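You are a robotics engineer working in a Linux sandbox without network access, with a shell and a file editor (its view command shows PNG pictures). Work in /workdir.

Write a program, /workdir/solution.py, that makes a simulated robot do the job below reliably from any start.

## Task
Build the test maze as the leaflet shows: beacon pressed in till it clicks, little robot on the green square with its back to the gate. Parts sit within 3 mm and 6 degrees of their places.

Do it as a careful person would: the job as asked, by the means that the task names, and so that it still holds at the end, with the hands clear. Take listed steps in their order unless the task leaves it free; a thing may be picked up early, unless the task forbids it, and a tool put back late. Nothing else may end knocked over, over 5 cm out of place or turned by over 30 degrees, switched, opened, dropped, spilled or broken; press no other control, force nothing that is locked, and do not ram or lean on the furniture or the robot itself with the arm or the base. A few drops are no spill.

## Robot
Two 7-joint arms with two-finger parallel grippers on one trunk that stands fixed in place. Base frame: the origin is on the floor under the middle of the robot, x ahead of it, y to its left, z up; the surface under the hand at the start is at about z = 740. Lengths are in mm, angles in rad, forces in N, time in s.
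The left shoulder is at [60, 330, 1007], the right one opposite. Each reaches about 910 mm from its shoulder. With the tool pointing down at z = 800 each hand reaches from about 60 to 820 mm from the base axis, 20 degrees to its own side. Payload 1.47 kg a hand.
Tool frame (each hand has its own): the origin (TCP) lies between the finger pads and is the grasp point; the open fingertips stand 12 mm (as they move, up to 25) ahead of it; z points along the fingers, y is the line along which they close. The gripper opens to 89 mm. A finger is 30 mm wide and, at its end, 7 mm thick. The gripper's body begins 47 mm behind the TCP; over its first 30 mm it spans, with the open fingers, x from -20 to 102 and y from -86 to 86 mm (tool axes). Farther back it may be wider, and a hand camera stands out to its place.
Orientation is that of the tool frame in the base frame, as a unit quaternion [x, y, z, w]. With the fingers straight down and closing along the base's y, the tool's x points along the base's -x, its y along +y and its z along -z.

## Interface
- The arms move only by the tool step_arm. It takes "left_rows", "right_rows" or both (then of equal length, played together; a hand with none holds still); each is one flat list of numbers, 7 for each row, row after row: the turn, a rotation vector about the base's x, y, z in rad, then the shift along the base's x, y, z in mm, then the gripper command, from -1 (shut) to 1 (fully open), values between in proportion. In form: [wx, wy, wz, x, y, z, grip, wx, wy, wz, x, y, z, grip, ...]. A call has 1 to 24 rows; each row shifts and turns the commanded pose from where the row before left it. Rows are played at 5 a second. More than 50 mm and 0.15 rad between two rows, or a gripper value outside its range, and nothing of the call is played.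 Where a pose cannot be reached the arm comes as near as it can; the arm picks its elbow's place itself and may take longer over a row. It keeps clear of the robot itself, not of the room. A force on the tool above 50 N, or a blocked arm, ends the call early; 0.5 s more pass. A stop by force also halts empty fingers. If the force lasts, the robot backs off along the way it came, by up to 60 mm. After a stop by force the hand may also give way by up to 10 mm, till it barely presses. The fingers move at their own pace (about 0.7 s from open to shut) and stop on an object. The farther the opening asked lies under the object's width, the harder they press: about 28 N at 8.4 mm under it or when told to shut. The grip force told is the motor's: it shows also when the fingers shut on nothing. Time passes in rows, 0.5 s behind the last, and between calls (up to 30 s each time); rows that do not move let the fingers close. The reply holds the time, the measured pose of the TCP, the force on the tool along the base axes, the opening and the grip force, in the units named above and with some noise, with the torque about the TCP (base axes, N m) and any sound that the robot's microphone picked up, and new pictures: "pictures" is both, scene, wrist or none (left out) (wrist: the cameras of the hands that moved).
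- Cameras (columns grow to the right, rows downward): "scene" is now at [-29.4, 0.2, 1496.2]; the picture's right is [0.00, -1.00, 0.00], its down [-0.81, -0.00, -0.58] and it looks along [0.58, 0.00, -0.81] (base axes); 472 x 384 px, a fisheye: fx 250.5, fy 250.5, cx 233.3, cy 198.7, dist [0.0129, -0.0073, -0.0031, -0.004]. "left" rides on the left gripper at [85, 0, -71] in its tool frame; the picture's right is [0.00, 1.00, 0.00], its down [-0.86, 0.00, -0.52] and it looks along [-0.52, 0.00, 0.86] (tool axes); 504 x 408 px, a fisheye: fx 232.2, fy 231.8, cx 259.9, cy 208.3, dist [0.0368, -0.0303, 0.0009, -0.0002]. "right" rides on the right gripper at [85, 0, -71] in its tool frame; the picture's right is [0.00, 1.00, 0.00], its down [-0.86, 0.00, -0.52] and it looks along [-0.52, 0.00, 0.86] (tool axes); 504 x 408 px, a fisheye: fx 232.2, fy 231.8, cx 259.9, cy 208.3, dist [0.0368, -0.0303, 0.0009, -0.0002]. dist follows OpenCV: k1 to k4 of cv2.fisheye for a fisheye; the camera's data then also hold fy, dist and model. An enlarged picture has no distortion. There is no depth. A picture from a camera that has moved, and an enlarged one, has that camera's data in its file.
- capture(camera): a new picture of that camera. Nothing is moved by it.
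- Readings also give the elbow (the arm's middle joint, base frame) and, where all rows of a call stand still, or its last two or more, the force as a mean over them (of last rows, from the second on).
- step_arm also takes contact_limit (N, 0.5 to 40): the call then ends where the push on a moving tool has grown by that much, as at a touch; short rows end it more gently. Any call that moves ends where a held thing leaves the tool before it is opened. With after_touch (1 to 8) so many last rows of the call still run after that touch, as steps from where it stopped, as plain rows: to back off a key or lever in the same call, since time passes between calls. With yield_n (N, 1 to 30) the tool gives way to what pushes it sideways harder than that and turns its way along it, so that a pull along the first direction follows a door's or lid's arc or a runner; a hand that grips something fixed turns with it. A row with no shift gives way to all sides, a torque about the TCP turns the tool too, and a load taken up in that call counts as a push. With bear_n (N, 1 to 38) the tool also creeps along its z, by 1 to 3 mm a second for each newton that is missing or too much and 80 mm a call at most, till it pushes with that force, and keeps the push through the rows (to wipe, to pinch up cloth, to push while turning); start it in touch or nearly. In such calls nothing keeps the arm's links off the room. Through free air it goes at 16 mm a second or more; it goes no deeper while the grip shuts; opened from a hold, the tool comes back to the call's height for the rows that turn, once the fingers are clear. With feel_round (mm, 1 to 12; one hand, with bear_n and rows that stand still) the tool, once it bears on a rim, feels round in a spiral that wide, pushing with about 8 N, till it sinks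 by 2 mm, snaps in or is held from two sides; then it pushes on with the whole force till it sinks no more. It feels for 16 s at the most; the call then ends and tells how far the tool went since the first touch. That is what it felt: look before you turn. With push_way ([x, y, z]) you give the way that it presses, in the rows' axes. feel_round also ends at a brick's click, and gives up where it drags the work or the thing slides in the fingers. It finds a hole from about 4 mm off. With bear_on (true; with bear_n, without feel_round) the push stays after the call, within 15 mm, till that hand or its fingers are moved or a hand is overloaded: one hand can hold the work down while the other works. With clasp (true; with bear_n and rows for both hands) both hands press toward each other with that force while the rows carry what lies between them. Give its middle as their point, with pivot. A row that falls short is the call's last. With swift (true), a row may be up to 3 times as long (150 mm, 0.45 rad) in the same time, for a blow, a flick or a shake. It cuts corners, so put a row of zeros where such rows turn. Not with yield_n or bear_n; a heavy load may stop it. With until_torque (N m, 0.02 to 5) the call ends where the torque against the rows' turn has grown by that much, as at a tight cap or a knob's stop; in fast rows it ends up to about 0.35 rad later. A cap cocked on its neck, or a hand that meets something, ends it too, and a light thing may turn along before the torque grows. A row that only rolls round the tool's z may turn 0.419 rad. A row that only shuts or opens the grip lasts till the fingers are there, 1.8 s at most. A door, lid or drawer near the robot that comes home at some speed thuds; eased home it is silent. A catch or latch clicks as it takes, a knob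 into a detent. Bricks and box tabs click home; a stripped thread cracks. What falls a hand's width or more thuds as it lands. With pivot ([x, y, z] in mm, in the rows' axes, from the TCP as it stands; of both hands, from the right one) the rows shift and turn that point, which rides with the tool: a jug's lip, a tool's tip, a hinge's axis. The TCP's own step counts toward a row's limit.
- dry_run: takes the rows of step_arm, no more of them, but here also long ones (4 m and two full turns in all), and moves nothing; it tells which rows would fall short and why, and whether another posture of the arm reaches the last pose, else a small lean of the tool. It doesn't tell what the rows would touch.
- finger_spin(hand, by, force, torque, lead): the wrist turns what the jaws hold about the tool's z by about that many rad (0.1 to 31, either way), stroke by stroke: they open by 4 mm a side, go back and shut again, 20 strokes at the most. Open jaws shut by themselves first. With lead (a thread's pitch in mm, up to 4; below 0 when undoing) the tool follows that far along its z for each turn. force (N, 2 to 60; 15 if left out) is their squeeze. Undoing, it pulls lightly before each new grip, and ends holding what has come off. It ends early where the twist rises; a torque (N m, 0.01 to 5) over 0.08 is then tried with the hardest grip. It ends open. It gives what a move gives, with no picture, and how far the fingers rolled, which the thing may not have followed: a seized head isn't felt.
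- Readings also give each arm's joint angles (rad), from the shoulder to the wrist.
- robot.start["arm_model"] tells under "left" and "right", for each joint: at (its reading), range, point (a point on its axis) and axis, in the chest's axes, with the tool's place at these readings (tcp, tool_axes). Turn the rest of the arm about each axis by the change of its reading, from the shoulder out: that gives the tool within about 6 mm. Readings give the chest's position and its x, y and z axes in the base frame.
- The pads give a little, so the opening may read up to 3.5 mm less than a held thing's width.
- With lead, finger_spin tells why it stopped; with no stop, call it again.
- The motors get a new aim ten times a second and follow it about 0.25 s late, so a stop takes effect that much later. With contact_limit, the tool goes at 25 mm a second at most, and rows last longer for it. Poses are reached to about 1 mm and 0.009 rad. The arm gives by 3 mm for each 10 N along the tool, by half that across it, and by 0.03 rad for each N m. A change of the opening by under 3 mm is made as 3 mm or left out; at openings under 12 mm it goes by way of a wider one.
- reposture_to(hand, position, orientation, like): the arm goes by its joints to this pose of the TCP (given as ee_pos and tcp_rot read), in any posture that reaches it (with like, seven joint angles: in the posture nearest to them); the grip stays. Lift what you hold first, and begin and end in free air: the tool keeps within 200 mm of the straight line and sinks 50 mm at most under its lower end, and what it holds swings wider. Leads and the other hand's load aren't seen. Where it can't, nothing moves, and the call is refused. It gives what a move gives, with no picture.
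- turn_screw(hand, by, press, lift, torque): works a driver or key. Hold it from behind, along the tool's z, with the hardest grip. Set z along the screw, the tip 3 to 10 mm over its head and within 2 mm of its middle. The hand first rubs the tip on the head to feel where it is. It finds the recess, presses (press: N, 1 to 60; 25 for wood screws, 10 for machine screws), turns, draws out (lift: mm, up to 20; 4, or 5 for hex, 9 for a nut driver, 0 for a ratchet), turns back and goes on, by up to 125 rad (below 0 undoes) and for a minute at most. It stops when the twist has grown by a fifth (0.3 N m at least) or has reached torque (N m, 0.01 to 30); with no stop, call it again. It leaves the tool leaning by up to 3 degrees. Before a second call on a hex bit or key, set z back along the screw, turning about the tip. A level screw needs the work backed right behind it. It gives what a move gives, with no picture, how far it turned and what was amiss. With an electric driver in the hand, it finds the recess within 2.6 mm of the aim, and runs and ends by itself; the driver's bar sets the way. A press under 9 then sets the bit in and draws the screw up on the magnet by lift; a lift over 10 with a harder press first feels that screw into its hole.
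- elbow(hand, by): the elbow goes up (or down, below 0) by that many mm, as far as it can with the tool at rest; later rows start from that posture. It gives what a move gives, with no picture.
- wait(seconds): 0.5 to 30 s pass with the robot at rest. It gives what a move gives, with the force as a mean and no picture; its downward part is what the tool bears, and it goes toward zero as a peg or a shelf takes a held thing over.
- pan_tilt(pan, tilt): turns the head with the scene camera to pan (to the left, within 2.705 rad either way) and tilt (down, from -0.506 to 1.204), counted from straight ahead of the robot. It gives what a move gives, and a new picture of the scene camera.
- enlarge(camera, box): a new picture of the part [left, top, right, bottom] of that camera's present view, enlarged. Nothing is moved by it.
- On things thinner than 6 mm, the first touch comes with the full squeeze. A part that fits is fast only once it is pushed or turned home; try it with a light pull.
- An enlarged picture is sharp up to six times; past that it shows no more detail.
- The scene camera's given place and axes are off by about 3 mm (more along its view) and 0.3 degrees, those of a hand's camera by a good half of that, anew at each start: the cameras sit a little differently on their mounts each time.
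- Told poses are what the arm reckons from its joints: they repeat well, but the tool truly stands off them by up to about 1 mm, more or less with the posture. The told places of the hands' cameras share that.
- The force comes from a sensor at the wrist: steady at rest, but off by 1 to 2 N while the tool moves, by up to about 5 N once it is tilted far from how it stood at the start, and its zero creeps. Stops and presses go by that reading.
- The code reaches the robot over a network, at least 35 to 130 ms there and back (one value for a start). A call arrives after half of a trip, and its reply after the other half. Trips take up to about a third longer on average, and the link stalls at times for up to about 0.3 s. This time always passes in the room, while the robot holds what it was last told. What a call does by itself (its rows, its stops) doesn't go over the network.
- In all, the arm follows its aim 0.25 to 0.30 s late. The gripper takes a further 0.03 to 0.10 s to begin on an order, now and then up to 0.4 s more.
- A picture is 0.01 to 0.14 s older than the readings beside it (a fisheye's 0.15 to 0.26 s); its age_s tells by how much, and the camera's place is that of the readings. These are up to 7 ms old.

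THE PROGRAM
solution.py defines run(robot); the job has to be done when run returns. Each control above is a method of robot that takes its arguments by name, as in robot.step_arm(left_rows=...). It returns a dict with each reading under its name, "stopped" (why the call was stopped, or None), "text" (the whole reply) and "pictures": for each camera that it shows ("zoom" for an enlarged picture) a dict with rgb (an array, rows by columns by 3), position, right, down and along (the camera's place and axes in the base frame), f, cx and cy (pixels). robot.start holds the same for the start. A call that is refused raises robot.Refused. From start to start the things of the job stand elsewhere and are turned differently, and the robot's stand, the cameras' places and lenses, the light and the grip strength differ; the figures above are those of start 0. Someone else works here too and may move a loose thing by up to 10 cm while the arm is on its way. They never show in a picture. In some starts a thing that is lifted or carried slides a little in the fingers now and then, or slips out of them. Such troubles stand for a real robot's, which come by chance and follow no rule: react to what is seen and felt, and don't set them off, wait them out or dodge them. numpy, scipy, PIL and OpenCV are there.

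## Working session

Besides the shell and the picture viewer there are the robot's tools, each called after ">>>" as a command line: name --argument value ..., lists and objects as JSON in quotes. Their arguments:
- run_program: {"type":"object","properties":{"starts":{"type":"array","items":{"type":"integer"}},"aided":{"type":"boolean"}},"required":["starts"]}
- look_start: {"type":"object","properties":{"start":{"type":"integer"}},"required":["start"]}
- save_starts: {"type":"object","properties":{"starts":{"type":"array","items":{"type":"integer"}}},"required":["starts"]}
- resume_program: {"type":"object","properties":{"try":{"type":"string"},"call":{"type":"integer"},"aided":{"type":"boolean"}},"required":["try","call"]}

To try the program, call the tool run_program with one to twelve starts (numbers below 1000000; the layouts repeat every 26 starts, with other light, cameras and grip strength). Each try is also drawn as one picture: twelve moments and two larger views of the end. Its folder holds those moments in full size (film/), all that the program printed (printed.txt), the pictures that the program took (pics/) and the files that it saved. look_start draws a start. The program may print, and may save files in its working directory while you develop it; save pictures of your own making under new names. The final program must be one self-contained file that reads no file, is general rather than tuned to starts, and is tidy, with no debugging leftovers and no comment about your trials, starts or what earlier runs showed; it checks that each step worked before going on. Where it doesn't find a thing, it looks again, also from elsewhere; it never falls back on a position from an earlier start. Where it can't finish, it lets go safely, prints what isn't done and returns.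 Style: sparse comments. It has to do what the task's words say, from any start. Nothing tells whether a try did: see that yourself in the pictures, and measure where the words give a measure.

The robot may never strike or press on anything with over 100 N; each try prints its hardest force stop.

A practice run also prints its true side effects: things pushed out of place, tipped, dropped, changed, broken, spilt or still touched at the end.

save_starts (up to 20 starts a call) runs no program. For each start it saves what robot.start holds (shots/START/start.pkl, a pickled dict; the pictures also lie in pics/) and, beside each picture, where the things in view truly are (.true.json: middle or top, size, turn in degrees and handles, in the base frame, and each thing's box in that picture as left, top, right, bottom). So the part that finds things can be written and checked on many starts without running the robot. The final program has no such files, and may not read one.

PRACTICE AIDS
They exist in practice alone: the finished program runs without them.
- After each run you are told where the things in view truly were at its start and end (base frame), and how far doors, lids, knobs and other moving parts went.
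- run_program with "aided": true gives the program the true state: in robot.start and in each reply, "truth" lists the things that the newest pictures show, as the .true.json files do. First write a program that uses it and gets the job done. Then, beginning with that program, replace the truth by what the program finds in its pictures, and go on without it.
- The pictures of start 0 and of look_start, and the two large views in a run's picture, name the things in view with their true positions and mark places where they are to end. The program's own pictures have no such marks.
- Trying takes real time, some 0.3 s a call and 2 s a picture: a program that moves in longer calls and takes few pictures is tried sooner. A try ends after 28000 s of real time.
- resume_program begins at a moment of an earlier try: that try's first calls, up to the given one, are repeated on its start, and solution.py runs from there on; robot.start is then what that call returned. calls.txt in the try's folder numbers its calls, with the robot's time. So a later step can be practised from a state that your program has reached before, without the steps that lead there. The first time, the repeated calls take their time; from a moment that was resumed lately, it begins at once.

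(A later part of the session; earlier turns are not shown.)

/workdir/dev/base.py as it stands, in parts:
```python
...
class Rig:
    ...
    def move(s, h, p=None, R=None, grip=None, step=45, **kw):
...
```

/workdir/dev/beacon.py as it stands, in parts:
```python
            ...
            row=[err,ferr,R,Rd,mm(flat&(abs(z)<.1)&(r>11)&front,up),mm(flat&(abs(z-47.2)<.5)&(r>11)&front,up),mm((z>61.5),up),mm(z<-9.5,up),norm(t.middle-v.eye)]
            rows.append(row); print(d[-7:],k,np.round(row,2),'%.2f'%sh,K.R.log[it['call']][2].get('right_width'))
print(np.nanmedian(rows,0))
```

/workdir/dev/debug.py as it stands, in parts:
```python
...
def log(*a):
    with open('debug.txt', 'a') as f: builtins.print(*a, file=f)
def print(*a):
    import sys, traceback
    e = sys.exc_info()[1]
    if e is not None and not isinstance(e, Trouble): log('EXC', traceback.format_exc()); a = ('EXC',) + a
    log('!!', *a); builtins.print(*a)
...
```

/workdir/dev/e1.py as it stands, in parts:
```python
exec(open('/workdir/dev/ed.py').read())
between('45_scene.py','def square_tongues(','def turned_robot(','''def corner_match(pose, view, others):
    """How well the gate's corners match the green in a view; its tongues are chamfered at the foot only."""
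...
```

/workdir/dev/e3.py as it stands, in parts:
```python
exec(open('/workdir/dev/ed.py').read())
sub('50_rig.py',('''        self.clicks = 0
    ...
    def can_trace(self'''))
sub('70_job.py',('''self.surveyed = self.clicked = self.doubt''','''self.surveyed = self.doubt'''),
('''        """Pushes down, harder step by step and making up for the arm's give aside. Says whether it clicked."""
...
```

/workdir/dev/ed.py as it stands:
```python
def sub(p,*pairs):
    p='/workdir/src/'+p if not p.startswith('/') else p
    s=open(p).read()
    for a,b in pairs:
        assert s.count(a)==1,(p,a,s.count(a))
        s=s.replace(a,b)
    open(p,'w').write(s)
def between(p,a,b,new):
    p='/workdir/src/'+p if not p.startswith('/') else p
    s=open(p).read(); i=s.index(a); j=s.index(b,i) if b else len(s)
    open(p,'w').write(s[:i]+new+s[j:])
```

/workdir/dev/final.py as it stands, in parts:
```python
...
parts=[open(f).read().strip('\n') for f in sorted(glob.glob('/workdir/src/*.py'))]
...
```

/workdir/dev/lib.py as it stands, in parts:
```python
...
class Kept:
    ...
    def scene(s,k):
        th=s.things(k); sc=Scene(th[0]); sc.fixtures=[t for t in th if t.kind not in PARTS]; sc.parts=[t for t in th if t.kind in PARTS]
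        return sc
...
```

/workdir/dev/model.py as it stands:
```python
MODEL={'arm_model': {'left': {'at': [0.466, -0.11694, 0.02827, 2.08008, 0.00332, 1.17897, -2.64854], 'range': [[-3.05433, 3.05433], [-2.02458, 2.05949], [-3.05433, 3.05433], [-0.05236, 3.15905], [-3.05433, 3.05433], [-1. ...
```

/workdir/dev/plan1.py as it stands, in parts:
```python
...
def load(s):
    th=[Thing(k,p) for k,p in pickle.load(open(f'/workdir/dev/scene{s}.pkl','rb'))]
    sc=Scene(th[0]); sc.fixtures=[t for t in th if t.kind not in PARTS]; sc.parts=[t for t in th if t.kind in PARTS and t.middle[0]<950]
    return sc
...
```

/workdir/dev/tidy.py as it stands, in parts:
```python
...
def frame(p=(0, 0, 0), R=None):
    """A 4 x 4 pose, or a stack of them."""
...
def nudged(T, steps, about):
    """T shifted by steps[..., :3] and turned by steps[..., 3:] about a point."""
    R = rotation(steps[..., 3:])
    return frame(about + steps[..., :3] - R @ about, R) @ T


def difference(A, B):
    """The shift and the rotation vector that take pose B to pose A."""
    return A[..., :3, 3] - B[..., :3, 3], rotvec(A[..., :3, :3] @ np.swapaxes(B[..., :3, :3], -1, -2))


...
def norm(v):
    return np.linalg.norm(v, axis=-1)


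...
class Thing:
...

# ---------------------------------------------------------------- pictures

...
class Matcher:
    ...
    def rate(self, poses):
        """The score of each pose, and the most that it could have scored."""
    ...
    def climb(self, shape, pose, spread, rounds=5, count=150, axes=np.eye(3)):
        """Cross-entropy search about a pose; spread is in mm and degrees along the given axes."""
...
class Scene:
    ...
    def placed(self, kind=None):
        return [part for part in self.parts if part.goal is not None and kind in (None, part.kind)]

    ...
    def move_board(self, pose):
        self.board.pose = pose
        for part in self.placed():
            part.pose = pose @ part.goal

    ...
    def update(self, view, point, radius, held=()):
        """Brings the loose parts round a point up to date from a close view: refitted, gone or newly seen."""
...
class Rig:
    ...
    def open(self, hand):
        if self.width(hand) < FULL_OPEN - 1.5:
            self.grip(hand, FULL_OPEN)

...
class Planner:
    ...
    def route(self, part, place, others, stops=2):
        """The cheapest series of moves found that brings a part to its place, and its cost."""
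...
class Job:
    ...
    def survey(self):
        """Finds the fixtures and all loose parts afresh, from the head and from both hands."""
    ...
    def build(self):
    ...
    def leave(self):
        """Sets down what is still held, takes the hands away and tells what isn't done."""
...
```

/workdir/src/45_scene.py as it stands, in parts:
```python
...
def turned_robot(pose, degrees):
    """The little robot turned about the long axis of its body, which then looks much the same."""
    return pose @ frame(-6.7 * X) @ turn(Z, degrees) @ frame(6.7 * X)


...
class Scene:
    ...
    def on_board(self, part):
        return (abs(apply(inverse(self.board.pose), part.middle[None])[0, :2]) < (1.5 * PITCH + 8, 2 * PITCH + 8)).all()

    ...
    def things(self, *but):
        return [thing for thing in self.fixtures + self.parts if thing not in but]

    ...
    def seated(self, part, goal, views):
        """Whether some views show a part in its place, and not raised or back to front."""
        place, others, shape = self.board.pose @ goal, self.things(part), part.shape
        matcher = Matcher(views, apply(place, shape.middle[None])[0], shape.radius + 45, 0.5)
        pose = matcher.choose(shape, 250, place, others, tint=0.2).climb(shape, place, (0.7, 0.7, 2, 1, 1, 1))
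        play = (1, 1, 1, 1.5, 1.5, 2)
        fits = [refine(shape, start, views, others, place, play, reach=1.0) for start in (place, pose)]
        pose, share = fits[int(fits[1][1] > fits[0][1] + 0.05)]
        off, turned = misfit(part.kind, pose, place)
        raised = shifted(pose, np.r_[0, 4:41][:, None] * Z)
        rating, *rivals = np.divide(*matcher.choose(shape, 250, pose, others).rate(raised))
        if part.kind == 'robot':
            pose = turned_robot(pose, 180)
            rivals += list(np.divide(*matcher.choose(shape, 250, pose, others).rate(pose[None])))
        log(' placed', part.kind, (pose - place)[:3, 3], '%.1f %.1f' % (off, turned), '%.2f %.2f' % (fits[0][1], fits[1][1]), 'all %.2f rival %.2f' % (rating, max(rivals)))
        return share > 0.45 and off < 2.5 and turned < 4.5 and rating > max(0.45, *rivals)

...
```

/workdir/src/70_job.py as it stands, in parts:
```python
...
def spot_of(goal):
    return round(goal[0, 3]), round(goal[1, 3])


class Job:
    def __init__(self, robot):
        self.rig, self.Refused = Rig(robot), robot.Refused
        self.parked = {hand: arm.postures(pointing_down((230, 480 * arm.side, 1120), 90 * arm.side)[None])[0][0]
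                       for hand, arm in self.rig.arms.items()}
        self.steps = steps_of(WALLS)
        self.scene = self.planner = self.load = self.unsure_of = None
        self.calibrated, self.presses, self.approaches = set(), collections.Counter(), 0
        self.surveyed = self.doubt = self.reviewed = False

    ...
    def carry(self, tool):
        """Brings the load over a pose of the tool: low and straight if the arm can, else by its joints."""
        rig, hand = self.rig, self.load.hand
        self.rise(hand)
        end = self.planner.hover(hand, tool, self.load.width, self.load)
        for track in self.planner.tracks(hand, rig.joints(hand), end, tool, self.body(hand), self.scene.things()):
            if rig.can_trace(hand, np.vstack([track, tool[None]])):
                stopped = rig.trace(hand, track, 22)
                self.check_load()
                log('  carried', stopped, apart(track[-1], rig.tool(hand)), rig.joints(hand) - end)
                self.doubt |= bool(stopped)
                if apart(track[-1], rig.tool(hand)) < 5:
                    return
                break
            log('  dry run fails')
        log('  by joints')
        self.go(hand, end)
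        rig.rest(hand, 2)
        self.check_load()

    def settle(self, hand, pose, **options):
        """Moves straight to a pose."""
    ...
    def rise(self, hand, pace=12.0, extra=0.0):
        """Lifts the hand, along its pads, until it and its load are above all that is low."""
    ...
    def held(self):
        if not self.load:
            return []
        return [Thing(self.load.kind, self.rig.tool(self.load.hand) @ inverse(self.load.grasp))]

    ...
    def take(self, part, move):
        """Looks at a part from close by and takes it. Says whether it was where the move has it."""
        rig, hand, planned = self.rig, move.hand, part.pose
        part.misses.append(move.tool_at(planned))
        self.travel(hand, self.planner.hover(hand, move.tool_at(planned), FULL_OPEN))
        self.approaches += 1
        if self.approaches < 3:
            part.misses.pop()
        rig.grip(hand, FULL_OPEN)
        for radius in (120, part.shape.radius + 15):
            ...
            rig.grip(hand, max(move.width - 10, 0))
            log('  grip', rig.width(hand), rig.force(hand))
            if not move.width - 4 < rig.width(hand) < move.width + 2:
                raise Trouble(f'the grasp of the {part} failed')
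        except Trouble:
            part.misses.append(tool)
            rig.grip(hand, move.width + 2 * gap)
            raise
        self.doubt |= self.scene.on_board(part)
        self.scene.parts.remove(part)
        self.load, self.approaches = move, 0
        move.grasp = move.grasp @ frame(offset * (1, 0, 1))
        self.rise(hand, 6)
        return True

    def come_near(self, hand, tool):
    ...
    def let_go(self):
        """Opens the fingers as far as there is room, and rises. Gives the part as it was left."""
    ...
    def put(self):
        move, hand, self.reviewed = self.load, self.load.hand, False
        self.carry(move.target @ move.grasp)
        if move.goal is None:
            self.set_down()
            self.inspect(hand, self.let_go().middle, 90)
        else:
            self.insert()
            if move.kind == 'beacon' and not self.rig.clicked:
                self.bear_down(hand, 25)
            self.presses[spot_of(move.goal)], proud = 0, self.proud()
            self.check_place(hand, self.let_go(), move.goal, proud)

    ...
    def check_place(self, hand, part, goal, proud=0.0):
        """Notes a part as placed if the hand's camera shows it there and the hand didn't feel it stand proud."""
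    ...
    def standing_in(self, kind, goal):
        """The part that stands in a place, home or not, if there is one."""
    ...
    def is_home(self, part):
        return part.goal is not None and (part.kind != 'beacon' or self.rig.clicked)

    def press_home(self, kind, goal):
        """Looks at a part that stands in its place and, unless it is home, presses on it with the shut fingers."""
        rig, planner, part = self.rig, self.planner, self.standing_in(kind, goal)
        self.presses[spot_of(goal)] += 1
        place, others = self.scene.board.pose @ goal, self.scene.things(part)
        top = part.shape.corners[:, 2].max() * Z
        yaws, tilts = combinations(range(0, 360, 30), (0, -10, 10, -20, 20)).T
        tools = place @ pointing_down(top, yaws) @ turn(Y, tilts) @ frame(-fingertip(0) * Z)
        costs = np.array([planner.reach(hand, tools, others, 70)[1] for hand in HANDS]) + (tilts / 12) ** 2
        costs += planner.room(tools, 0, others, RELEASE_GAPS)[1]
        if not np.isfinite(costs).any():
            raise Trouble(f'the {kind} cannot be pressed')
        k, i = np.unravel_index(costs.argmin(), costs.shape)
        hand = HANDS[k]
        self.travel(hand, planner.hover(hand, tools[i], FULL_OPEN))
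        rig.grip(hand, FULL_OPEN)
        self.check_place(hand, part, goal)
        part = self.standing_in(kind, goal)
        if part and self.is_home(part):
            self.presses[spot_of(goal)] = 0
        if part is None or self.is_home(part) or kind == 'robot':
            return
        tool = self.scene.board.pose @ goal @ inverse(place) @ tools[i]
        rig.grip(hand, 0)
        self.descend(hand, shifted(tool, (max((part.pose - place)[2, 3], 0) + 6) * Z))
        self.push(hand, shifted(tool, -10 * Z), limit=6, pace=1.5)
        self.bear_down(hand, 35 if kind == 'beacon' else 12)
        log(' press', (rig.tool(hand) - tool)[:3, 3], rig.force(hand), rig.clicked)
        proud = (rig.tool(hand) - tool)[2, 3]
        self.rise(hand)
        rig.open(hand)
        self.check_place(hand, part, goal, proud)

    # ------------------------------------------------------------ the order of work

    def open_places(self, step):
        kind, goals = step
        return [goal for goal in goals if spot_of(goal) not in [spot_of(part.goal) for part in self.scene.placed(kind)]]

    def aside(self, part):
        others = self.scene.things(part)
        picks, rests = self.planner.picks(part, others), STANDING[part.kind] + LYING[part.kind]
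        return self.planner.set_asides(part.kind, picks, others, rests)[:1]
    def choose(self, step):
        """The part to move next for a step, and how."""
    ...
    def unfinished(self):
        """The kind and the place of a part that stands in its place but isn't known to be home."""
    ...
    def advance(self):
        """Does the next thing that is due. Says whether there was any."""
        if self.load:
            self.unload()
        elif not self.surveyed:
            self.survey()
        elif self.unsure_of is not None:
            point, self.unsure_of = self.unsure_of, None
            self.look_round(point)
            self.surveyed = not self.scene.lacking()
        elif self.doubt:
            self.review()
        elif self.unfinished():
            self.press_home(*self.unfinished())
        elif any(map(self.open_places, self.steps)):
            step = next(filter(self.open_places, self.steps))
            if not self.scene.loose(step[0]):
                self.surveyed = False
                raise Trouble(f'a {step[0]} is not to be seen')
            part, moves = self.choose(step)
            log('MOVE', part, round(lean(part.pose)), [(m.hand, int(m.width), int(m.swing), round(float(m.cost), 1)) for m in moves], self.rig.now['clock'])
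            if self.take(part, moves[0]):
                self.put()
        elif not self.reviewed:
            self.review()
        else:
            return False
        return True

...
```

View /workdir/pics/m.png

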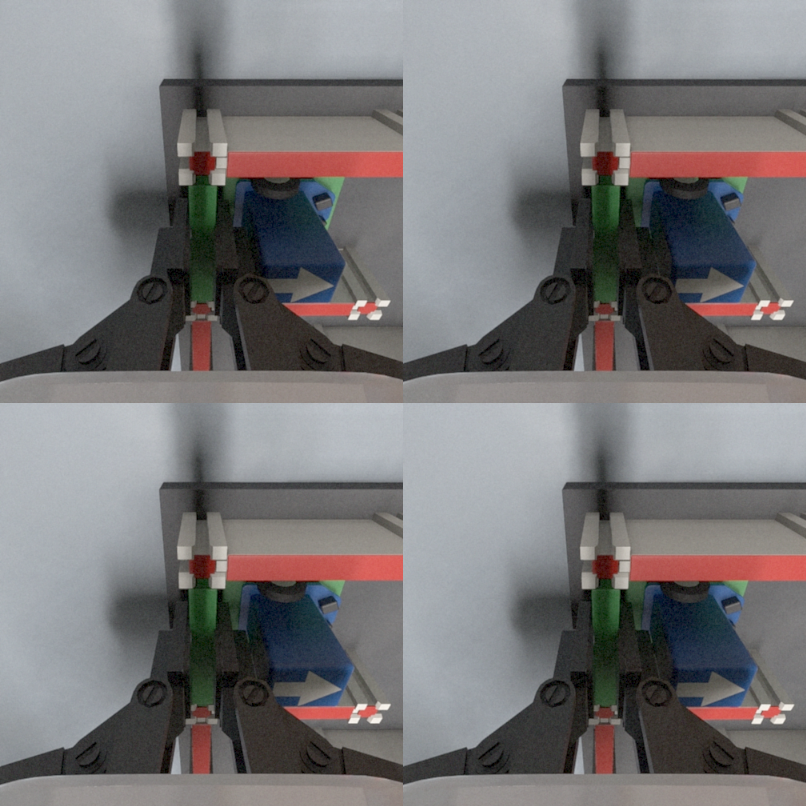

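```bash
cd /workdir; cat > solution.py <<'EOF'
import numpy as np, cv2
def run(robot):
    def play(w, n=3, d=(0,0,0)):
        return robot.step_arm(right_rows=[0,0,0,*d,w/44.5-1]*n)
    def pic():
        p = robot.enlarge(camera='right', box=[220,150,380,330])['pictures']['zoom']
        return np.sqrt(p['rgb'].astype(np.float32)), p['f']
    first, f = pic()
    def where():
        im, _ = pic(); h, w = im.shape[:2]; out = []
        for (a, b, c, d) in ((0.55, 0.72, 0.45, 0.72), (0.05, 0.3, 0.12, 0.4)):
            t = first[int(a*h):int(b*h), int(c*w):int(d*w)]
            m = cv2.matchTemplate(im, t, cv2.TM_CCOEFF_NORMED); y, x = np.unravel_index(m.argmax(), m.shape)
            out.append((x - int(c*w), y - int(a*h)))
        return (np.subtract(*out) * 105 / f).round(2)
    for lean, w, n in ((3, 13.2, 6), (0, 13.2, 4), (3, 12.6, 3), (0, 12.6, 2)):
        for _ in range(n):
            if lean: play(0, 2, (-lean/2, 0, 0))
            r = play(w)
            if lean: play(w, 2, (lean/2, 0, 0))
            play(0)
            print(lean, w, r['right_width'], r['right_ee_pos'], where())
EOF
```

```text
(no output)
```

>>> resume_program --try "038_start132" --call 570

```text
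start 132: the program ran to its end; ended at 1034 s after 64 calls; force stops 0; side effects: maze gate is still touched; picture: runs/044_start132/film.png
truly, at the start (base frame, mm): maze post middle [547.0, 422.0, 763.0], turned 140.0 degrees; maze post middle [655.0, 450.0, 763.0], turned -129.0 degrees; maze post middle [589.0, 395.0, 763.0], turned 64.0 degrees; maze post middle [396.0, 38.0, 763.0], turned -135.0 degrees; maze post middle [608.0, 214.0, 763.0], turned -92.0 degrees; maze post middle [502.0, 425.0, 763.0], turned 134.0 degrees; maze wall middle [439.0, -296.0, 745.0], turned -62.0 degrees; maze wall middle [536.0, -439.0, 758.0], turned -132.0 degrees; maze wall middle [868.0, -225.0, 758.0], turned 136.0 degrees; maze wall middle [368.0, -129.0, 758.0], turned 113.0 degrees; maze wall middle [488.0, -227.0, 758.0], turned 1.0 degrees; maze wall middle [632.0, -384.0, 758.0], turned 170.0 degrees; green gate middle [711.0, -221.0, 758.0], turned -8.0 degrees; little robot middle [338.0, 115.0, 766.0], turned 171.0 degrees; beacon middle [762.0, 351.0, 752.0], turned 24.0 degrees; post holder middle [600.0, 300.0, 748.0], turned -90.0 degrees
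truly, at the end (base frame, mm): maze post middle [574.0, 0.0, 768.0], turned 90.0 degrees; maze post middle [574.0, 84.0, 768.0], turned 180.0 degrees; maze post middle [658.0, 0.0, 768.0], turned 0.0 degrees; maze post middle [658.0, 84.0, 768.0], turned 90.0 degrees; maze wall middle [575.0, -42.0, 773.0], turned -90.0 degrees; maze wall middle [658.0, -126.0, 773.0], turned -90.0 degrees; maze wall middle [617.0, 0.0, 773.0], turned -180.0 degrees; maze wall middle [659.0, 126.0, 773.0], turned 90.0 degrees; maze wall middle [659.0, 42.0, 773.0], turned 90.0 degrees; maze wall middle [532.0, 85.0, 773.0], turned -180.0 degrees; green gate middle [490.0, 126.0, 773.0], turned 90.0 degrees; little robot middle [535.0, 126.0, 781.0], turned -90.0 degrees; beacon middle [700.0, 126.0, 781.0], turned -153.0 degrees; post holder middle [600.0, 300.0, 748.0], turned -90.0 degrees; maze leaflet middle [905.0, 57.0, 873.0], turned -91.0 degrees; wall holder middle [615.0, -300.0, 747.0], turned -90.0 degrees
3 13.2 12.8 [489.6, 125.3, 797.4] [1.72 0.  ]
3 13.2 13.3 [487.6, 125.5, 796.8] [2.1 0. ]
3 13.2 13.6 [487.8, 125.1, 797.1] [1.91 0.19]
3 13.2 12.8 [489.6, 125.1, 797.0] [1.72 0.  ]
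3 13.2 12.8 [489.7, 125.2, 797.2] [1.72 0.19]
3 13.2 12.8 [489.8, 125.2, 797.5] [ 2.29 -0.19]
0 13.2 12.8 [489.9, 125.0, 797.2] [ 2.29 -0.19]
0 13.2 12.8 [489.9, 125.0, 797.2] [2.48 0.  ]
0 13.2 12.8 [489.9, 125.0, 797.2] [2.67 0.  ]
0 13.2 12.8 [489.9, 125.0, 797.1] [2.67 0.  ]
3 12.6 13.3 [487.9, 125.0, 797.6] [2.48 0.19]
3 12.6 13.3 [487.9, 125.6, 797.3] [2.48 0.  ]
3 12.6 13.3 [487.8, 125.5, 796.9] [2.48 0.  ]
0 12.6 12.8 [489.8, 125.5, 796.9] [2.67 0.  ]
0 12.6 12.8 [489.8, 125.5, 796.9] [2.67 0.19]
```

```bash
cd /workdir; cat > solution.py <<'EOF'
import numpy as np, cv2
def run(robot):
    def play(w, n=3, d=(0,0,0)):
        return robot.step_arm(right_rows=[0,0,0,*d,w/44.5-1]*n)
    def pic():
        p = robot.enlarge(camera='right', box=[220,150,380,330])['pictures']['zoom']
        return np.sqrt(p['rgb'].astype(np.float32)), p['f']
    def where(first, f):
        im, _ = pic(); h, w = im.shape[:2]; out = []
        for (a, b, c, d) in ((0.5, 0.7, 0.42, 0.68), (0.05, 0.3, 0.12, 0.4)):
            t = first[int(a*h):int(b*h), int(c*w):int(d*w)]
            m = cv2.matchTemplate(im, t, cv2.TM_CCOEFF_NORMED); y, x = np.unravel_index(m.argmax(), m.shape)
            out.append((x - int(c*w), y - int(a*h)))
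        return (np.subtract(*out) * 110 / f).round(2)
    play(0, 7, (0, 0, 2))
    for tip in range(32, 15, -2):
        play(0, 2)
        first, f = pic()
        for _ in range(3):
            r = play(13.2)
            play(0)
        print(tip, r['right_width'], r['right_ee_pos'], where(first, f))
        play(13.2)
        play(13.2, 1, (0, 0, -2))
        play(0)
EOF
```

```text
(no output)
```

>>> resume_program --try "038_start132" --call 570

```text
start 132: the program ran to its end; ended at 1095 s after 109 calls; force stops 0; side effects: maze gate is still touched; picture: runs/045_start132/film.png
truly, at the start (base frame, mm): maze post middle [547.0, 422.0, 763.0], turned 140.0 degrees; maze post middle [655.0, 450.0, 763.0], turned -129.0 degrees; maze post middle [589.0, 395.0, 763.0], turned 64.0 degrees; maze post middle [396.0, 38.0, 763.0], turned -135.0 degrees; maze post middle [608.0, 214.0, 763.0], turned -92.0 degrees; maze post middle [502.0, 425.0, 763.0], turned 134.0 degrees; maze wall middle [439.0, -296.0, 745.0], turned -62.0 degrees; maze wall middle [536.0, -439.0, 758.0], turned -132.0 degrees; maze wall middle [868.0, -225.0, 758.0], turned 136.0 degrees; maze wall middle [368.0, -129.0, 758.0], turned 113.0 degrees; maze wall middle [488.0, -227.0, 758.0], turned 1.0 degrees; maze wall middle [632.0, -384.0, 758.0], turned 170.0 degrees; green gate middle [711.0, -221.0, 758.0], turned -8.0 degrees; little robot middle [338.0, 115.0, 766.0], turned 171.0 degrees; beacon middle [762.0, 351.0, 752.0], turned 24.0 degrees; post holder middle [600.0, 300.0, 748.0], turned -90.0 degrees
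truly, at the end (base frame, mm): maze post middle [574.0, 0.0, 768.0], turned 90.0 degrees; maze post middle [574.0, 84.0, 768.0], turned 180.0 degrees; maze post middle [658.0, 0.0, 768.0], turned 0.0 degrees; maze post middle [658.0, 84.0, 768.0], turned 90.0 degrees; maze wall middle [575.0, -42.0, 773.0], turned -90.0 degrees; maze wall middle [658.0, -126.0, 773.0], turned -90.0 degrees; maze wall middle [617.0, 0.0, 773.0], turned -180.0 degrees; maze wall middle [659.0, 126.0, 773.0], turned 90.0 degrees; maze wall middle [659.0, 42.0, 773.0], turned 90.0 degrees; maze wall middle [532.0, 85.0, 773.0], turned -180.0 degrees; green gate middle [490.0, 126.0, 773.0], turned 90.0 degrees; little robot middle [535.0, 126.0, 781.0], turned -90.0 degrees; beacon middle [700.0, 126.0, 781.0], turned -153.0 degrees; post holder middle [600.0, 300.0, 748.0], turned -90.0 degrees; maze leaflet middle [905.0, 57.0, 873.0], turned -91.0 degrees; wall holder middle [615.0, -300.0, 747.0], turned -90.0 degrees
32 13.3 [490.1, 125.2, 811.5] [ 2.  -0.4]
30 13.3 [490.4, 125.3, 809.2] [0.2 0. ]
28 12.8 [490.3, 125.5, 807.3] [0. 0.]
26 12.8 [490.1, 125.7, 805.1] [0. 0.]
24 12.8 [490.3, 125.4, 803.0] [0. 0.]
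22 12.8 [490.2, 125.3, 800.9] [0. 0.]
20 12.8 [490.2, 125.3, 798.8] [0. 0.]
18 12.8 [490.2, 125.5, 797.4] [-0.2  0. ]
16 12.8 [490.2, 125.5, 795.2] [0. 0.]
```

```bash
cd /workdir; cat > solution.py <<'EOF'
import numpy as np, cv2
def run(robot):
    def play(w, n=3, d=(0,0,0)):
        return robot.step_arm(right_rows=[0,0,0,*d,w/44.5-1]*n)
    def pic():
        p = robot.enlarge(camera='right', box=[220,150,380,330])['pictures']['zoom']
        return np.sqrt(p['rgb'].astype(np.float32)), p['f']
    first, f = pic()
    def where():
        im, _ = pic(); h, w = im.shape[:2]; out = []
        for (a, b, c, d) in ((0.55, 0.72, 0.45, 0.72), (0.05, 0.3, 0.12, 0.4)):
            t = first[int(a*h):int(b*h), int(c*w):int(d*w)]
            m = cv2.matchTemplate(im, t, cv2.TM_CCOEFF_NORMED); y, x = np.unravel_index(m.argmax(), m.shape)
            out.append((x - int(c*w), y - int(a*h)))
        return (np.subtract(*out) * 105 / f).round(2)
    r = play(0, 2, (-1.5, 0, 0))
    print('lean', r['right_grasp_force'], r['right_ee_pos'], where())
    for k in range(3):
        for w in (3.3, 6.6, 9.8, 13.2, 0):
            r = play(w)
            print(w, r['right_width'], r['right_grasp_force'], r['right_ee_pos'], r['right_wrist_force'], where())
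EOF
```

```text
(no output)
```

>>> resume_program --try "038_start132" --call 570

```text
start 132: the program ran to its end; ended at 993 s after 33 calls; force stops 0; side effects: maze gate is still touched; picture: runs/046_start132/film.png
truly, at the start (base frame, mm): maze post middle [547.0, 422.0, 763.0], turned 140.0 degrees; maze post middle [655.0, 450.0, 763.0], turned -129.0 degrees; maze post middle [589.0, 395.0, 763.0], turned 64.0 degrees; maze post middle [396.0, 38.0, 763.0], turned -135.0 degrees; maze post middle [608.0, 214.0, 763.0], turned -92.0 degrees; maze post middle [502.0, 425.0, 763.0], turned 134.0 degrees; maze wall middle [439.0, -296.0, 745.0], turned -62.0 degrees; maze wall middle [536.0, -439.0, 758.0], turned -132.0 degrees; maze wall middle [868.0, -225.0, 758.0], turned 136.0 degrees; maze wall middle [368.0, -129.0, 758.0], turned 113.0 degrees; maze wall middle [488.0, -227.0, 758.0], turned 1.0 degrees; maze wall middle [632.0, -384.0, 758.0], turned 170.0 degrees; green gate middle [711.0, -221.0, 758.0], turned -8.0 degrees; little robot middle [338.0, 115.0, 766.0], turned 171.0 degrees; beacon middle [762.0, 351.0, 752.0], turned 24.0 degrees; post holder middle [600.0, 300.0, 748.0], turned -90.0 degrees
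truly, at the end (base frame, mm): maze post middle [574.0, 0.0, 768.0], turned 90.0 degrees; maze post middle [574.0, 84.0, 768.0], turned 180.0 degrees; maze post middle [658.0, 0.0, 768.0], turned 0.0 degrees; maze post middle [658.0, 84.0, 768.0], turned 90.0 degrees; maze wall middle [575.0, -42.0, 773.0], turned -90.0 degrees; maze wall middle [658.0, -126.0, 773.0], turned -90.0 degrees; maze wall middle [617.0, 0.0, 773.0], turned -180.0 degrees; maze wall middle [659.0, 126.0, 773.0], turned 90.0 degrees; maze wall middle [659.0, 42.0, 773.0], turned 90.0 degrees; maze wall middle [532.0, 85.0, 773.0], turned -180.0 degrees; green gate middle [490.0, 126.0, 773.0], turned 90.0 degrees; little robot middle [535.0, 126.0, 781.0], turned -90.0 degrees; beacon middle [700.0, 126.0, 781.0], turned -153.0 degrees; post holder middle [600.0, 300.0, 748.0], turned -90.0 degrees; maze leaflet middle [905.0, 57.0, 873.0], turned -91.0 degrees; wall holder middle [615.0, -300.0, 747.0], turned -90.0 degrees
lean 27.0 [489.6, 125.2, 797.4] [ 0.19 -0.19]
3.3 9.9 16.7 [489.6, 125.3, 797.4] [0.0, -0.3, 0.5] [ 0.19 -0.19]
6.6 9.9 16.5 [489.6, 125.3, 797.4] [-0.5, -0.2, 0.6] [ 0.19 -0.19]
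9.8 9.9 0.1 [489.5, 125.3, 797.4] [-0.4, -0.2, 0.5] [ 2.29 -0.19]
13.2 13.3 0.0 [489.5, 125.3, 797.4] [-0.4, -0.4, 0.6] [ 2.1  -0.19]
0 9.9 27.1 [489.5, 125.3, 797.3] [-0.1, -0.3, 0.6] [ 2.29 -0.19]
3.3 9.9 17.0 [489.5, 125.3, 797.4] [-0.4, -0.3, 0.5] [ 2.48 -0.19]
6.6 9.9 16.7 [489.6, 125.3, 797.4] [-0.3, -0.5, 0.4] [ 2.48 -0.19]
9.8 9.9 0.0 [489.5, 125.3, 797.3] [-0.8, -0.3, 0.5] [ 2.29 -0.19]
13.2 13.3 0.1 [489.5, 125.3, 797.3] [-0.4, -0.3, 0.7] [ 2.29 -0.19]
0 9.9 26.8 [489.5, 125.3, 797.3] [-0.2, -0.4, 0.5] [ 2.48 -0.19]
3.3 9.9 16.7 [489.6, 125.3, 797.3] [-0.3, -0.3, 0.5] [ 2.48 -0.19]
6.6 9.9 16.4 [489.6, 125.3, 797.3] [-0.2, -0.4, 0.5] [ 2.48 -0.19]
9.8 9.9 0.1 [489.5, 125.3, 797.2] [-0.4, -0.5, 0.1] [2.48 0.  ]
13.2 13.3 0.1 [489.5, 125.3, 797.2] [-0.6, -0.3, 0.6] [2.48 0.  ]
0 9.9 26.9 [489.5, 125.2, 797.2] [-0.4, -0.5, 0.5] [2.48 0.  ]
```

```bash
cd /workdir; export OMP_NUM_THREADS=1; python3 - <<'EOF'
exec(open('dev/ed.py').read())
sub('45_scene.py',
("""        pose = matcher.choose(shape, 250, place, others, tint=0.2).climb(shape, place, (0.7, 0.7, 2, 1, 1, 1))
        play = (1, 1, 1, 1.5, 1.5, 2)
""","""        # Only the little robot is free to slide, and it stands level.
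        play, slack = ((2, 2, 0.05, 0.05, 0.05, 2), 1.4) if part.kind == 'robot' else ((1, 1, 1, 1.5, 1.5, 2), 2.5)
        spread = np.multiply(play, (0.7, 0.7, 2, 0.67, 0.67, 0.5))
        pose = matcher.choose(shape, 250, place, others, tint=0.2).climb(shape, place, spread)
"""),
("off < 2.5 and turned < 4.5","off < slack and turned < 4.5"),
("""            pose = turned_robot(pose, 180)
            rivals += list(np.divide(*matcher.choose(shape, 250, pose, others).rate(pose[None])))
""","""            back = turned_robot(pose, 180)
            rivals += list(np.divide(*matcher.choose(shape, 250, back, others).rate(back[None])))
"""))
sub('70_job.py',
("""        self.doubt |= self.scene.on_board(part)
        self.scene.parts.remove(part)
        self.load, self.approaches = move, 0
        move.grasp = move.grasp @ frame(offset * (1, 0, 1))
        self.rise(hand, 6)
        return True
""","""        self.scene.parts.remove(part)
        self.load, self.approaches = move, 0
        move.grasp = move.grasp @ frame(offset * (1, 0, 1))
        return True
"""),
("Looks at a part from close by and takes it.","Looks at a part from close by and grips it."),
("""        move, hand, self.reviewed = self.load, self.load.hand, False
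        self.carry(""","""        move, hand, self.reviewed = self.load, self.load.hand, False
        self.rise(hand, 6)
        self.carry("""),
("""        rig, hand = self.rig, self.load.hand
        self.rise(hand)
        end =""","""        rig, hand = self.rig, self.load.hand
        end ="""),
("""            if self.take(part, moves[0]):
                self.put()
""","""            if self.take(part, moves[0]):
                self.doubt |= self.scene.on_board(part)
                self.put()
"""),
("""        if part is None or self.is_home(part) or kind == 'robot':
""","""        if part is None or self.is_home(part):
"""),
("""        self.presses[spot_of(goal)] += 1
        place, others""","""        place, others"""),
("""            self.press_home(*self.unfinished())
""","""            kind, goal = self.unfinished()
            self.presses[spot_of(goal)] += 1
            (self.slide_home if kind == 'robot' else self.press_home)(kind, goal)
"""),
("""    # ------------------------------------------------------------ the order of work
""","""    def slide_home(self, kind, goal):
        \"\"\"Grips a part that stands a little off its place and slides it there.\"\"\"
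        part = self.standing_in(kind, goal)
        moves, _ = self.planner.route(part, self.scene.board.pose @ goal, self.scene.things(part), 0)
        if moves and self.take(part, moves[0]):
            hand = self.load.hand
            for _ in range(3):
                pose = self.held()[0].pose
                step = np.hstack(difference(self.scene.board.pose @ goal, pose)) * (1, 1, 0, 0, 0, 1)
                log('  slide', step)
                if norm(step[:2]) + 20 * abs(step[5]) > 0.4:
                    self.settle(hand, nudged(self.rig.aims[hand], step, pose[:3, 3]), pace=1)
            self.check_place(hand, self.let_go(), goal)

    # ------------------------------------------------------------ the order of work
"""))
EOF
sed -i 's/self\.presses/self.touch_ups/g' src/70_job.py; grep -n "touch_ups" src/70_job.py; python3 dev/final.py; cat dev/model.py | head -30; ls dev
```

```text
29:        self.calibrated, self.touch_ups, self.approaches = set(), collections.Counter(), 0
400:            self.touch_ups[spot_of(move.goal)], proud = 0, self.proud()
533:            self.touch_ups[spot_of(goal)] = 0
613:                if part and not self.is_home(part) and self.touch_ups[spot_of(goal)] < 2:
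631:            self.touch_ups[spot_of(goal)] += 1
2525 lines
MODEL={'arm_model': {'left': {'at': [0.466, -0.11694, 0.02827, 2.08008, 0.00332, 1.17897, -2.64854], 'range': [[-3.05433, 3.05433], [-2.02458, 2.05949], [-3.05433, 3.05433], [-0.05236, 3.15905], [-3.05433, 3.05433], [-1.65806, 3.10669], [-3.05433, 3.05433]], 'point': [[60.0, 330.0, 0.0], [60.0, 330.0, 0.0], [29.4, 345.4, 291.0], [75.3, 320.6, 297.1], [380.1, 156.7, 237.8], [380.1, 156.7, 237.8], [447.1, 120.8, 140.7]], 'axis': [[0.0, 0.0, -1.0], [0.4494, 0.8933, 0.0], [0.1043, -0.0525, -0.9932], [0.4742, 0.8804, 0.0033], [-0.8141, 0.4371, 0.3824], [0.4731, 0.881, 0.0003], [0.0003, -0.0005, 1.0]], 'slides': [False, False, False, False, False, False, False], 'tcp': [447.0, 120.8, -9.1], 'tool_axes': [[-1.0, -0.0001, 0.0003], [-0.0001, 1.0, 0.0005], [-0.0003, 0.0005, -1.0]]}, 'right': {'at': [1.40447, -0.56671, -0.82659, 2.13785, -0.41242, 1.42471, -2.41571], 'range': [[-3.05433, 3.05433], [-2.02458, 2.05949], [-3.05433, 3.05433], [-0.05236, 3.15905], [-3.05433, 3.05433], [-1.65806, 3.10669], [-3.05433, 3.05433]], 'point': [[60.0, -330.0, 0.0], [60.0, -330.0, 0.0], [34.0, -485.1, 247.2], [77.0, -461.9, 266.3], [358.6, -253.1, 286.4], [358.6, -253.1, 286.4], [415.5, -202.8, 189.3]], 'axis': [[0.0, 0.0, 1.0], [-0.9862, 0.1655, 0.0], [-0.0889, -0.5295, 0.8437], [-0.5653, 0.7242, 0.395], [0.7395, 0.6571, -0.1465], [-0.6644, 0.7474, -0.0016], [0.0004, -0.0018, -1.0]], 'slides': [False, False, False, False, False, False, False], 'tcp': [415.5, -203.1, 39.5], 'tool_axes': [[-1.0, -0.0009, -0.0004], [-0.0009, 1.0, -0.0018], [0.0004, -0.0018, -1.0]]}}, 'chest position': [-0.0, 0.1, 1007.0]}
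acc.py
ba.py
ba2.pkl
ba2.py
ba3.py
base.py
beacon.py
brief.sh
c12.py
c13.py
c14.py
calls.py
close.py
d1.py
d2.py
debug.py
detect.py
drift.py
e1.py
e2.py
e3.py
ed.py
endcheck.py
final.py
fingers.pkl
flip.py
flip2.py
hand1.py
hand2.py
held.py
lib.py
mk.sh
model.py
mont.py
noway.py
o1.txt
o2.txt
pfit.py
pfit2.py
plan1.py
plan2.py
probe_room.py
robotfit.py
robotpos.py
robotstat.py
scene0.pkl
scene1.pkl
scene10.pkl
scene11.pkl
scene12.pkl
scene2.pkl
scene3.pkl
scene4.pkl
scene5.pkl
scene6.pkl
scene7.pkl
scene8.pkl
scene9.pkl
seat.py
sv0.pkl
sv1.pkl
sv10.pkl
sv11.pkl
sv12.pkl
sv2.pkl
sv3.pkl
sv4.pkl
sv5.pkl
sv6.pkl
sv7.pkl
sv8.pkl
sv9.pkl
t1.py
t2.py
t3.py
t4.py
t5.py
tidy.py
tri.py
util.py
wrap.py
x1.py
y1.py
y2.py
y3.py
y4.py
y5.py
y6.py
y7.py
y8.py
```

```bash
cd /workdir; cat dev/mk.sh; cat > dev/t_slide.py <<'EOF'
exec(open('/workdir/dev/model.py').read()) if False else None
EOF
cat dev/model.py > dev/t_slide.py; cat >> dev/t_slide.py <<'EOF'

def run(robot):
    start = dict(robot.start); start.update(MODEL)
    pics = {}
    for c in ('scene', 'left', 'right'):
        r = robot.capture(camera=c); pics.update(r['pictures']); start.update({k: v for k, v in r.items() if k != 'pictures'})
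    r = robot.wait(seconds=0.5); start.update({k: v for k, v in r.items() if k != 'pictures'})
    start['pictures'] = pics; robot.start = start
    job = Job(robot); job.rig.clicked = True
    job.survey()
    for kind, goals in job.steps:
        for goal in goals:
            part = job.standing_in(kind, goal)
            if part is None: part = Thing(kind, job.scene.board.pose @ goal); job.scene.parts.append(part); log('added', kind)
            part.goal = goal
    job.scene.parts = job.scene.placed(); job.scene.move_board(job.scene.board.pose)
    job.build(); job.leave()
EOF
sh dev/mk.sh dev/t_slide.py; python3 - <<'EOF'
import pickle
for run in ('038_start132','041_start160','038_start136'):
    K=pickle.load(open(f'/workdir/runs/{run}/kept.pkl','rb'))
    print(run,[it['call'] for it in K if it['name']=='placed' and it['extra'][0][0]=='gate'])
EOF
```

```text
#!/bin/sh
cd /workdir && cat src/*.py dev/debug.py $1 dev/wrap.py > solution.py && python3 -m pyflakes solution.py 2>/dev/null | head; python3 -c "import ast;ast.parse(open('/workdir/solution.py').read())"
038_start132 [577]
041_start160 [524]
038_start136 [487]
```

>>> resume_program --try "042_start15" --call 587

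```text
start 15: the program ran to its end; ended at 1042 s after 82 calls; force stops 0; side effects: none; picture: runs/047_start15/film.png
truly, at the start (base frame, mm): maze post middle [398.0, 321.0, 763.0], turned -104.0 degrees; maze post middle [418.0, 414.0, 763.0], turned 67.0 degrees; maze post middle [467.0, 237.0, 763.0], turned 165.0 degrees; maze post middle [593.0, 398.0, 763.0], turned -140.0 degrees; maze post middle [739.0, 239.0, 763.0], turned 174.0 degrees; maze post middle [769.0, 171.0, 763.0], turned -152.0 degrees; maze wall middle [831.0, -349.0, 758.0], turned -85.0 degrees; maze wall middle [477.0, -447.0, 758.0], turned -174.0 degrees; maze wall middle [657.0, -467.0, 758.0], turned 5.0 degrees; maze wall middle [382.0, -148.0, 758.0], turned 159.0 degrees; maze wall middle [586.0, -265.0, 758.0], turned -45.0 degrees; maze wall middle [793.0, -430.0, 758.0], turned 152.0 degrees; green gate middle [330.0, -303.0, 758.0], turned 31.0 degrees; little robot middle [725.0, 440.0, 766.0], turned 87.0 degrees; post holder middle [600.0, 250.0, 748.0], turned -90.0 degrees
truly, at the end (base frame, mm): maze post middle [658.0, -134.0, 768.0], turned -90.0 degrees; maze post middle [574.0, 34.0, 768.0], turned 0.0 degrees; maze post middle [658.0, -50.0, 768.0], turned 180.0 degrees; maze post middle [658.0, 34.0, 768.0], turned -180.0 degrees; maze post middle [574.0, -50.0, 768.0], turned 91.0 degrees; maze post middle [574.0, -134.0, 768.0], turned 90.0 degrees; maze wall middle [616.0, -49.0, 773.0], turned 0.0 degrees; maze wall middle [574.0, -92.0, 773.0], turned -89.0 degrees; maze wall middle [658.0, -176.0, 773.0], turned 90.0 degrees; maze wall middle [658.0, 76.0, 773.0], turned -90.0 degrees; maze wall middle [532.0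, 34.0, 773.0], turned 0.0 degrees; maze wall middle [659.0, -7.0, 773.0], turned -90.0 degrees; green gate middle [490.0, 76.0, 773.0], turned 90.0 degrees; little robot middle [532.0, 75.0, 781.0], turned -90.0 degrees; beacon middle [700.0, 76.0, 781.0], turned 148.0 degrees
real 154 cpu 42 calls 83 clock 1042
```

```bash
cd /workdir; grep -v "placed post\|placed wall" runs/047_start15/debug.txt | cut -c1-200 | tail -32
```

```text
      >> taken
      >> taken
  board [-1.27  0.08  1.68] [-0.06 -0.05 -0.01] 0.74 0.73
  board [-2.69  2.35 -0.23] [-0.32 -0.13 -0.02] 0.23 0.74
  board [-4.    3.33  0.12] [-0.26  0.09 -0.13] 0.24 0.71
  board [-2.84  5.31 -1.53] [-0.07 -0.1  -0.11] 0.25 0.68
  board [-3.52  4.46 -1.96] [-0.    0.27 -0.09] 0.28 0.63
   [k001 survey c46]
survey [616.18 -50.79 754.82] ['board', 'leaflet', 'wall holder', 'post holder'] [('robot at [535, 73, 781]', 0, 0.62), ('beacon at [701, 75, 780]', 0, 0.61), ('gate at [490, 76, 773]', 0, 0.68), ('wa
  board [-0.94 -0.39 -0.55] [-0.15  0.01 -0.03] 0.76 0.77
 placed robot [ 1.3  -1.26 -0.  ] 1.8 0.5 0.64 0.68 all 0.71 rival 0.51
 placed beacon [ 0.28 -0.15  0.31] 0.4 1.1 0.78 0.81 all 0.75 rival 0.60
 placed gate [-0.38  0.79 -0.2 ] 0.6 1.5 0.74 0.74 all 0.80 rival 0.72
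   [k002 review c54]
  board [ 0.38  1.35 -0.34] [ 0.08  0.11 -0.01] 0.77 0.78
 placed robot [ 1.6  -1.26 -0.  ] 2.0 0.2 0.15 0.66 all 0.82 rival 0.66
   [k003 review c62]
   [k005 inspect c66]
  seen [ 1.68 -2.63  0.  ] [ 0.06 -0.15 -0.71] 0.45
  descend False [-0.43  0.3   0.23]
   [k007 inspect c69]
  seen [ 0.97 -2.96  0.25] [ 0.07 -0.13 -0.67] 0.53
  descend False [ 0.17  0.15 -0.02]
  grip 24.0 [ 0.7 -0.8  0.6]
  slide [-1.51  1.94 -0.    0.    0.    0.02]
  slide [ 0.37  0.21 -0.    0.    0.   -0.  ]
  slide [-0.61 -0.57 -0.    0.    0.    0.  ]
  release 5.0 34.0
  board [ 0.46 -0.32  0.47] [ 0.12 -0.36 -0.13] 0.73 0.74
   [k008 placed c81]
 placed robot [-0.59 -0.55  0.  ] 0.8 0.0 0.46 0.46 all 0.71 rival 0.60
!! real 154 cpu 42 calls 83 clock 1042
```

>>> resume_program --try "041_start160" --call 524

```text
start 160: the program ran to its end; ended at 956 s after 82 calls; force stops 0; side effects: none; picture: runs/048_start160/film.png
truly, at the start (base frame, mm): maze post middle [452.0, 195.0, 763.0], turned 55.0 degrees; maze post middle [581.0, 174.0, 748.0], turned -129.0 degrees; maze post middle [698.0, 172.0, 763.0], turned 147.0 degrees; maze post middle [778.0, 123.0, 763.0], turned -138.0 degrees; maze post middle [788.0, -30.0, 763.0], turned 47.0 degrees; maze post middle [316.0, 286.0, 763.0], turned -76.0 degrees; maze wall middle [445.0, -269.0, 758.0], turned 60.0 degrees; maze wall middle [722.0, -271.0, 758.0], turned -166.0 degrees; maze wall middle [442.0, -84.0, 758.0], turned -45.0 degrees; maze wall middle [550.0, -449.0, 758.0], turned -136.0 degrees; maze wall middle [611.0, -459.0, 758.0], turned 84.0 degrees; maze wall middle [540.0, -283.0, 763.0], turned -56.0 degrees; green gate middle [366.0, -343.0, 758.0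], turned 143.0 degrees; little robot middle [658.0, 444.0, 766.0], turned 144.0 degrees; wall holder middle [615.0, -350.0, 747.0], turned -90.0 degrees
truly, at the end (base frame, mm): maze post middle [658.0, 34.0, 768.0], turned 90.0 degrees; maze post middle [574.0, -50.0, 768.0], turned 0.0 degrees; maze post middle [658.0, -50.0, 768.0], turned 90.0 degrees; maze post middle [574.0, -134.0, 768.0], turned 179.0 degrees; maze post middle [658.0, -134.0, 768.0], turned 90.0 degrees; maze post middle [574.0, 34.0, 768.0], turned -180.0 degrees; maze wall middle [532.0, 34.0, 773.0], turned -180.0 degrees; maze wall middle [659.0, -7.0, 773.0], turned -90.0 degrees; maze wall middle [658.0, 76.0, 773.0], turned -90.0 degrees; maze wall middle [575.0, -91.0, 773.0], turned -90.0 degrees; maze wall middle [658.0, -176.0, 773.0], turned -90.0 degrees; maze wall middle [616.0, -50.0, 773.0], turned 180.0 degrees; green gate middle [490.0, 76.0, 773.0], turned 90.0 degrees; little robot middle [532.0, 76.0, 781.0], turned -90.0 degrees; beacon middle [700.0, 76.0, 781.0], turned 158.0 degrees
real 115 cpu 50 calls 83 clock 956
```

>>> resume_program --try "038_start132" --call 577

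```text
start 132: the program ran to its end; ended at 1091 s after 80 calls; force stops 0; side effects: none; picture: runs/049_start132/film.png
truly, at the start (base frame, mm): maze post middle [547.0, 422.0, 763.0], turned 140.0 degrees; maze post middle [655.0, 450.0, 763.0], turned -129.0 degrees; maze post middle [589.0, 395.0, 763.0], turned 64.0 degrees; maze post middle [396.0, 38.0, 763.0], turned -135.0 degrees; maze post middle [608.0, 214.0, 763.0], turned -92.0 degrees; maze post middle [502.0, 425.0, 763.0], turned 134.0 degrees; maze wall middle [439.0, -296.0, 745.0], turned -62.0 degrees; maze wall middle [536.0, -439.0, 758.0], turned -132.0 degrees; maze wall middle [868.0, -225.0, 758.0], turned 136.0 degrees; maze wall middle [368.0, -129.0, 758.0], turned 113.0 degrees; maze wall middle [488.0, -227.0, 758.0], turned 1.0 degrees; maze wall middle [632.0, -384.0, 758.0], turned 170.0 degrees; green gate middle [711.0, -221.0, 758.0], turned -8.0 degrees; little robot middle [338.0, 115.0, 766.0], turned 171.0 degrees; beacon middle [762.0, 351.0, 752.0], turned 24.0 degrees; post holder middle [600.0, 300.0, 748.0], turned -90.0 degrees
truly, at the end (base frame, mm): maze post middle [574.0, 84.0, 768.0], turned 180.0 degrees; maze wall middle [575.0, -42.0, 773.0], turned -90.0 degrees; maze wall middle [658.0, -126.0, 773.0], turned -90.0 degrees; maze wall middle [659.0, 126.0, 773.0], turned 90.0 degrees; maze wall middle [659.0, 42.0, 773.0], turned 90.0 degrees; maze wall middle [532.0, 85.0, 773.0], turned -180.0 degrees; green gate middle [490.0, 126.0, 773.0], turned 90.0 degrees; little robot middle [533.0, 126.0, 781.0], turned -90.0 degrees; beacon middle [700.0, 126.0, 781.0], turned -153.0 degrees
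real 115 cpu 50 calls 81 clock 1091
```

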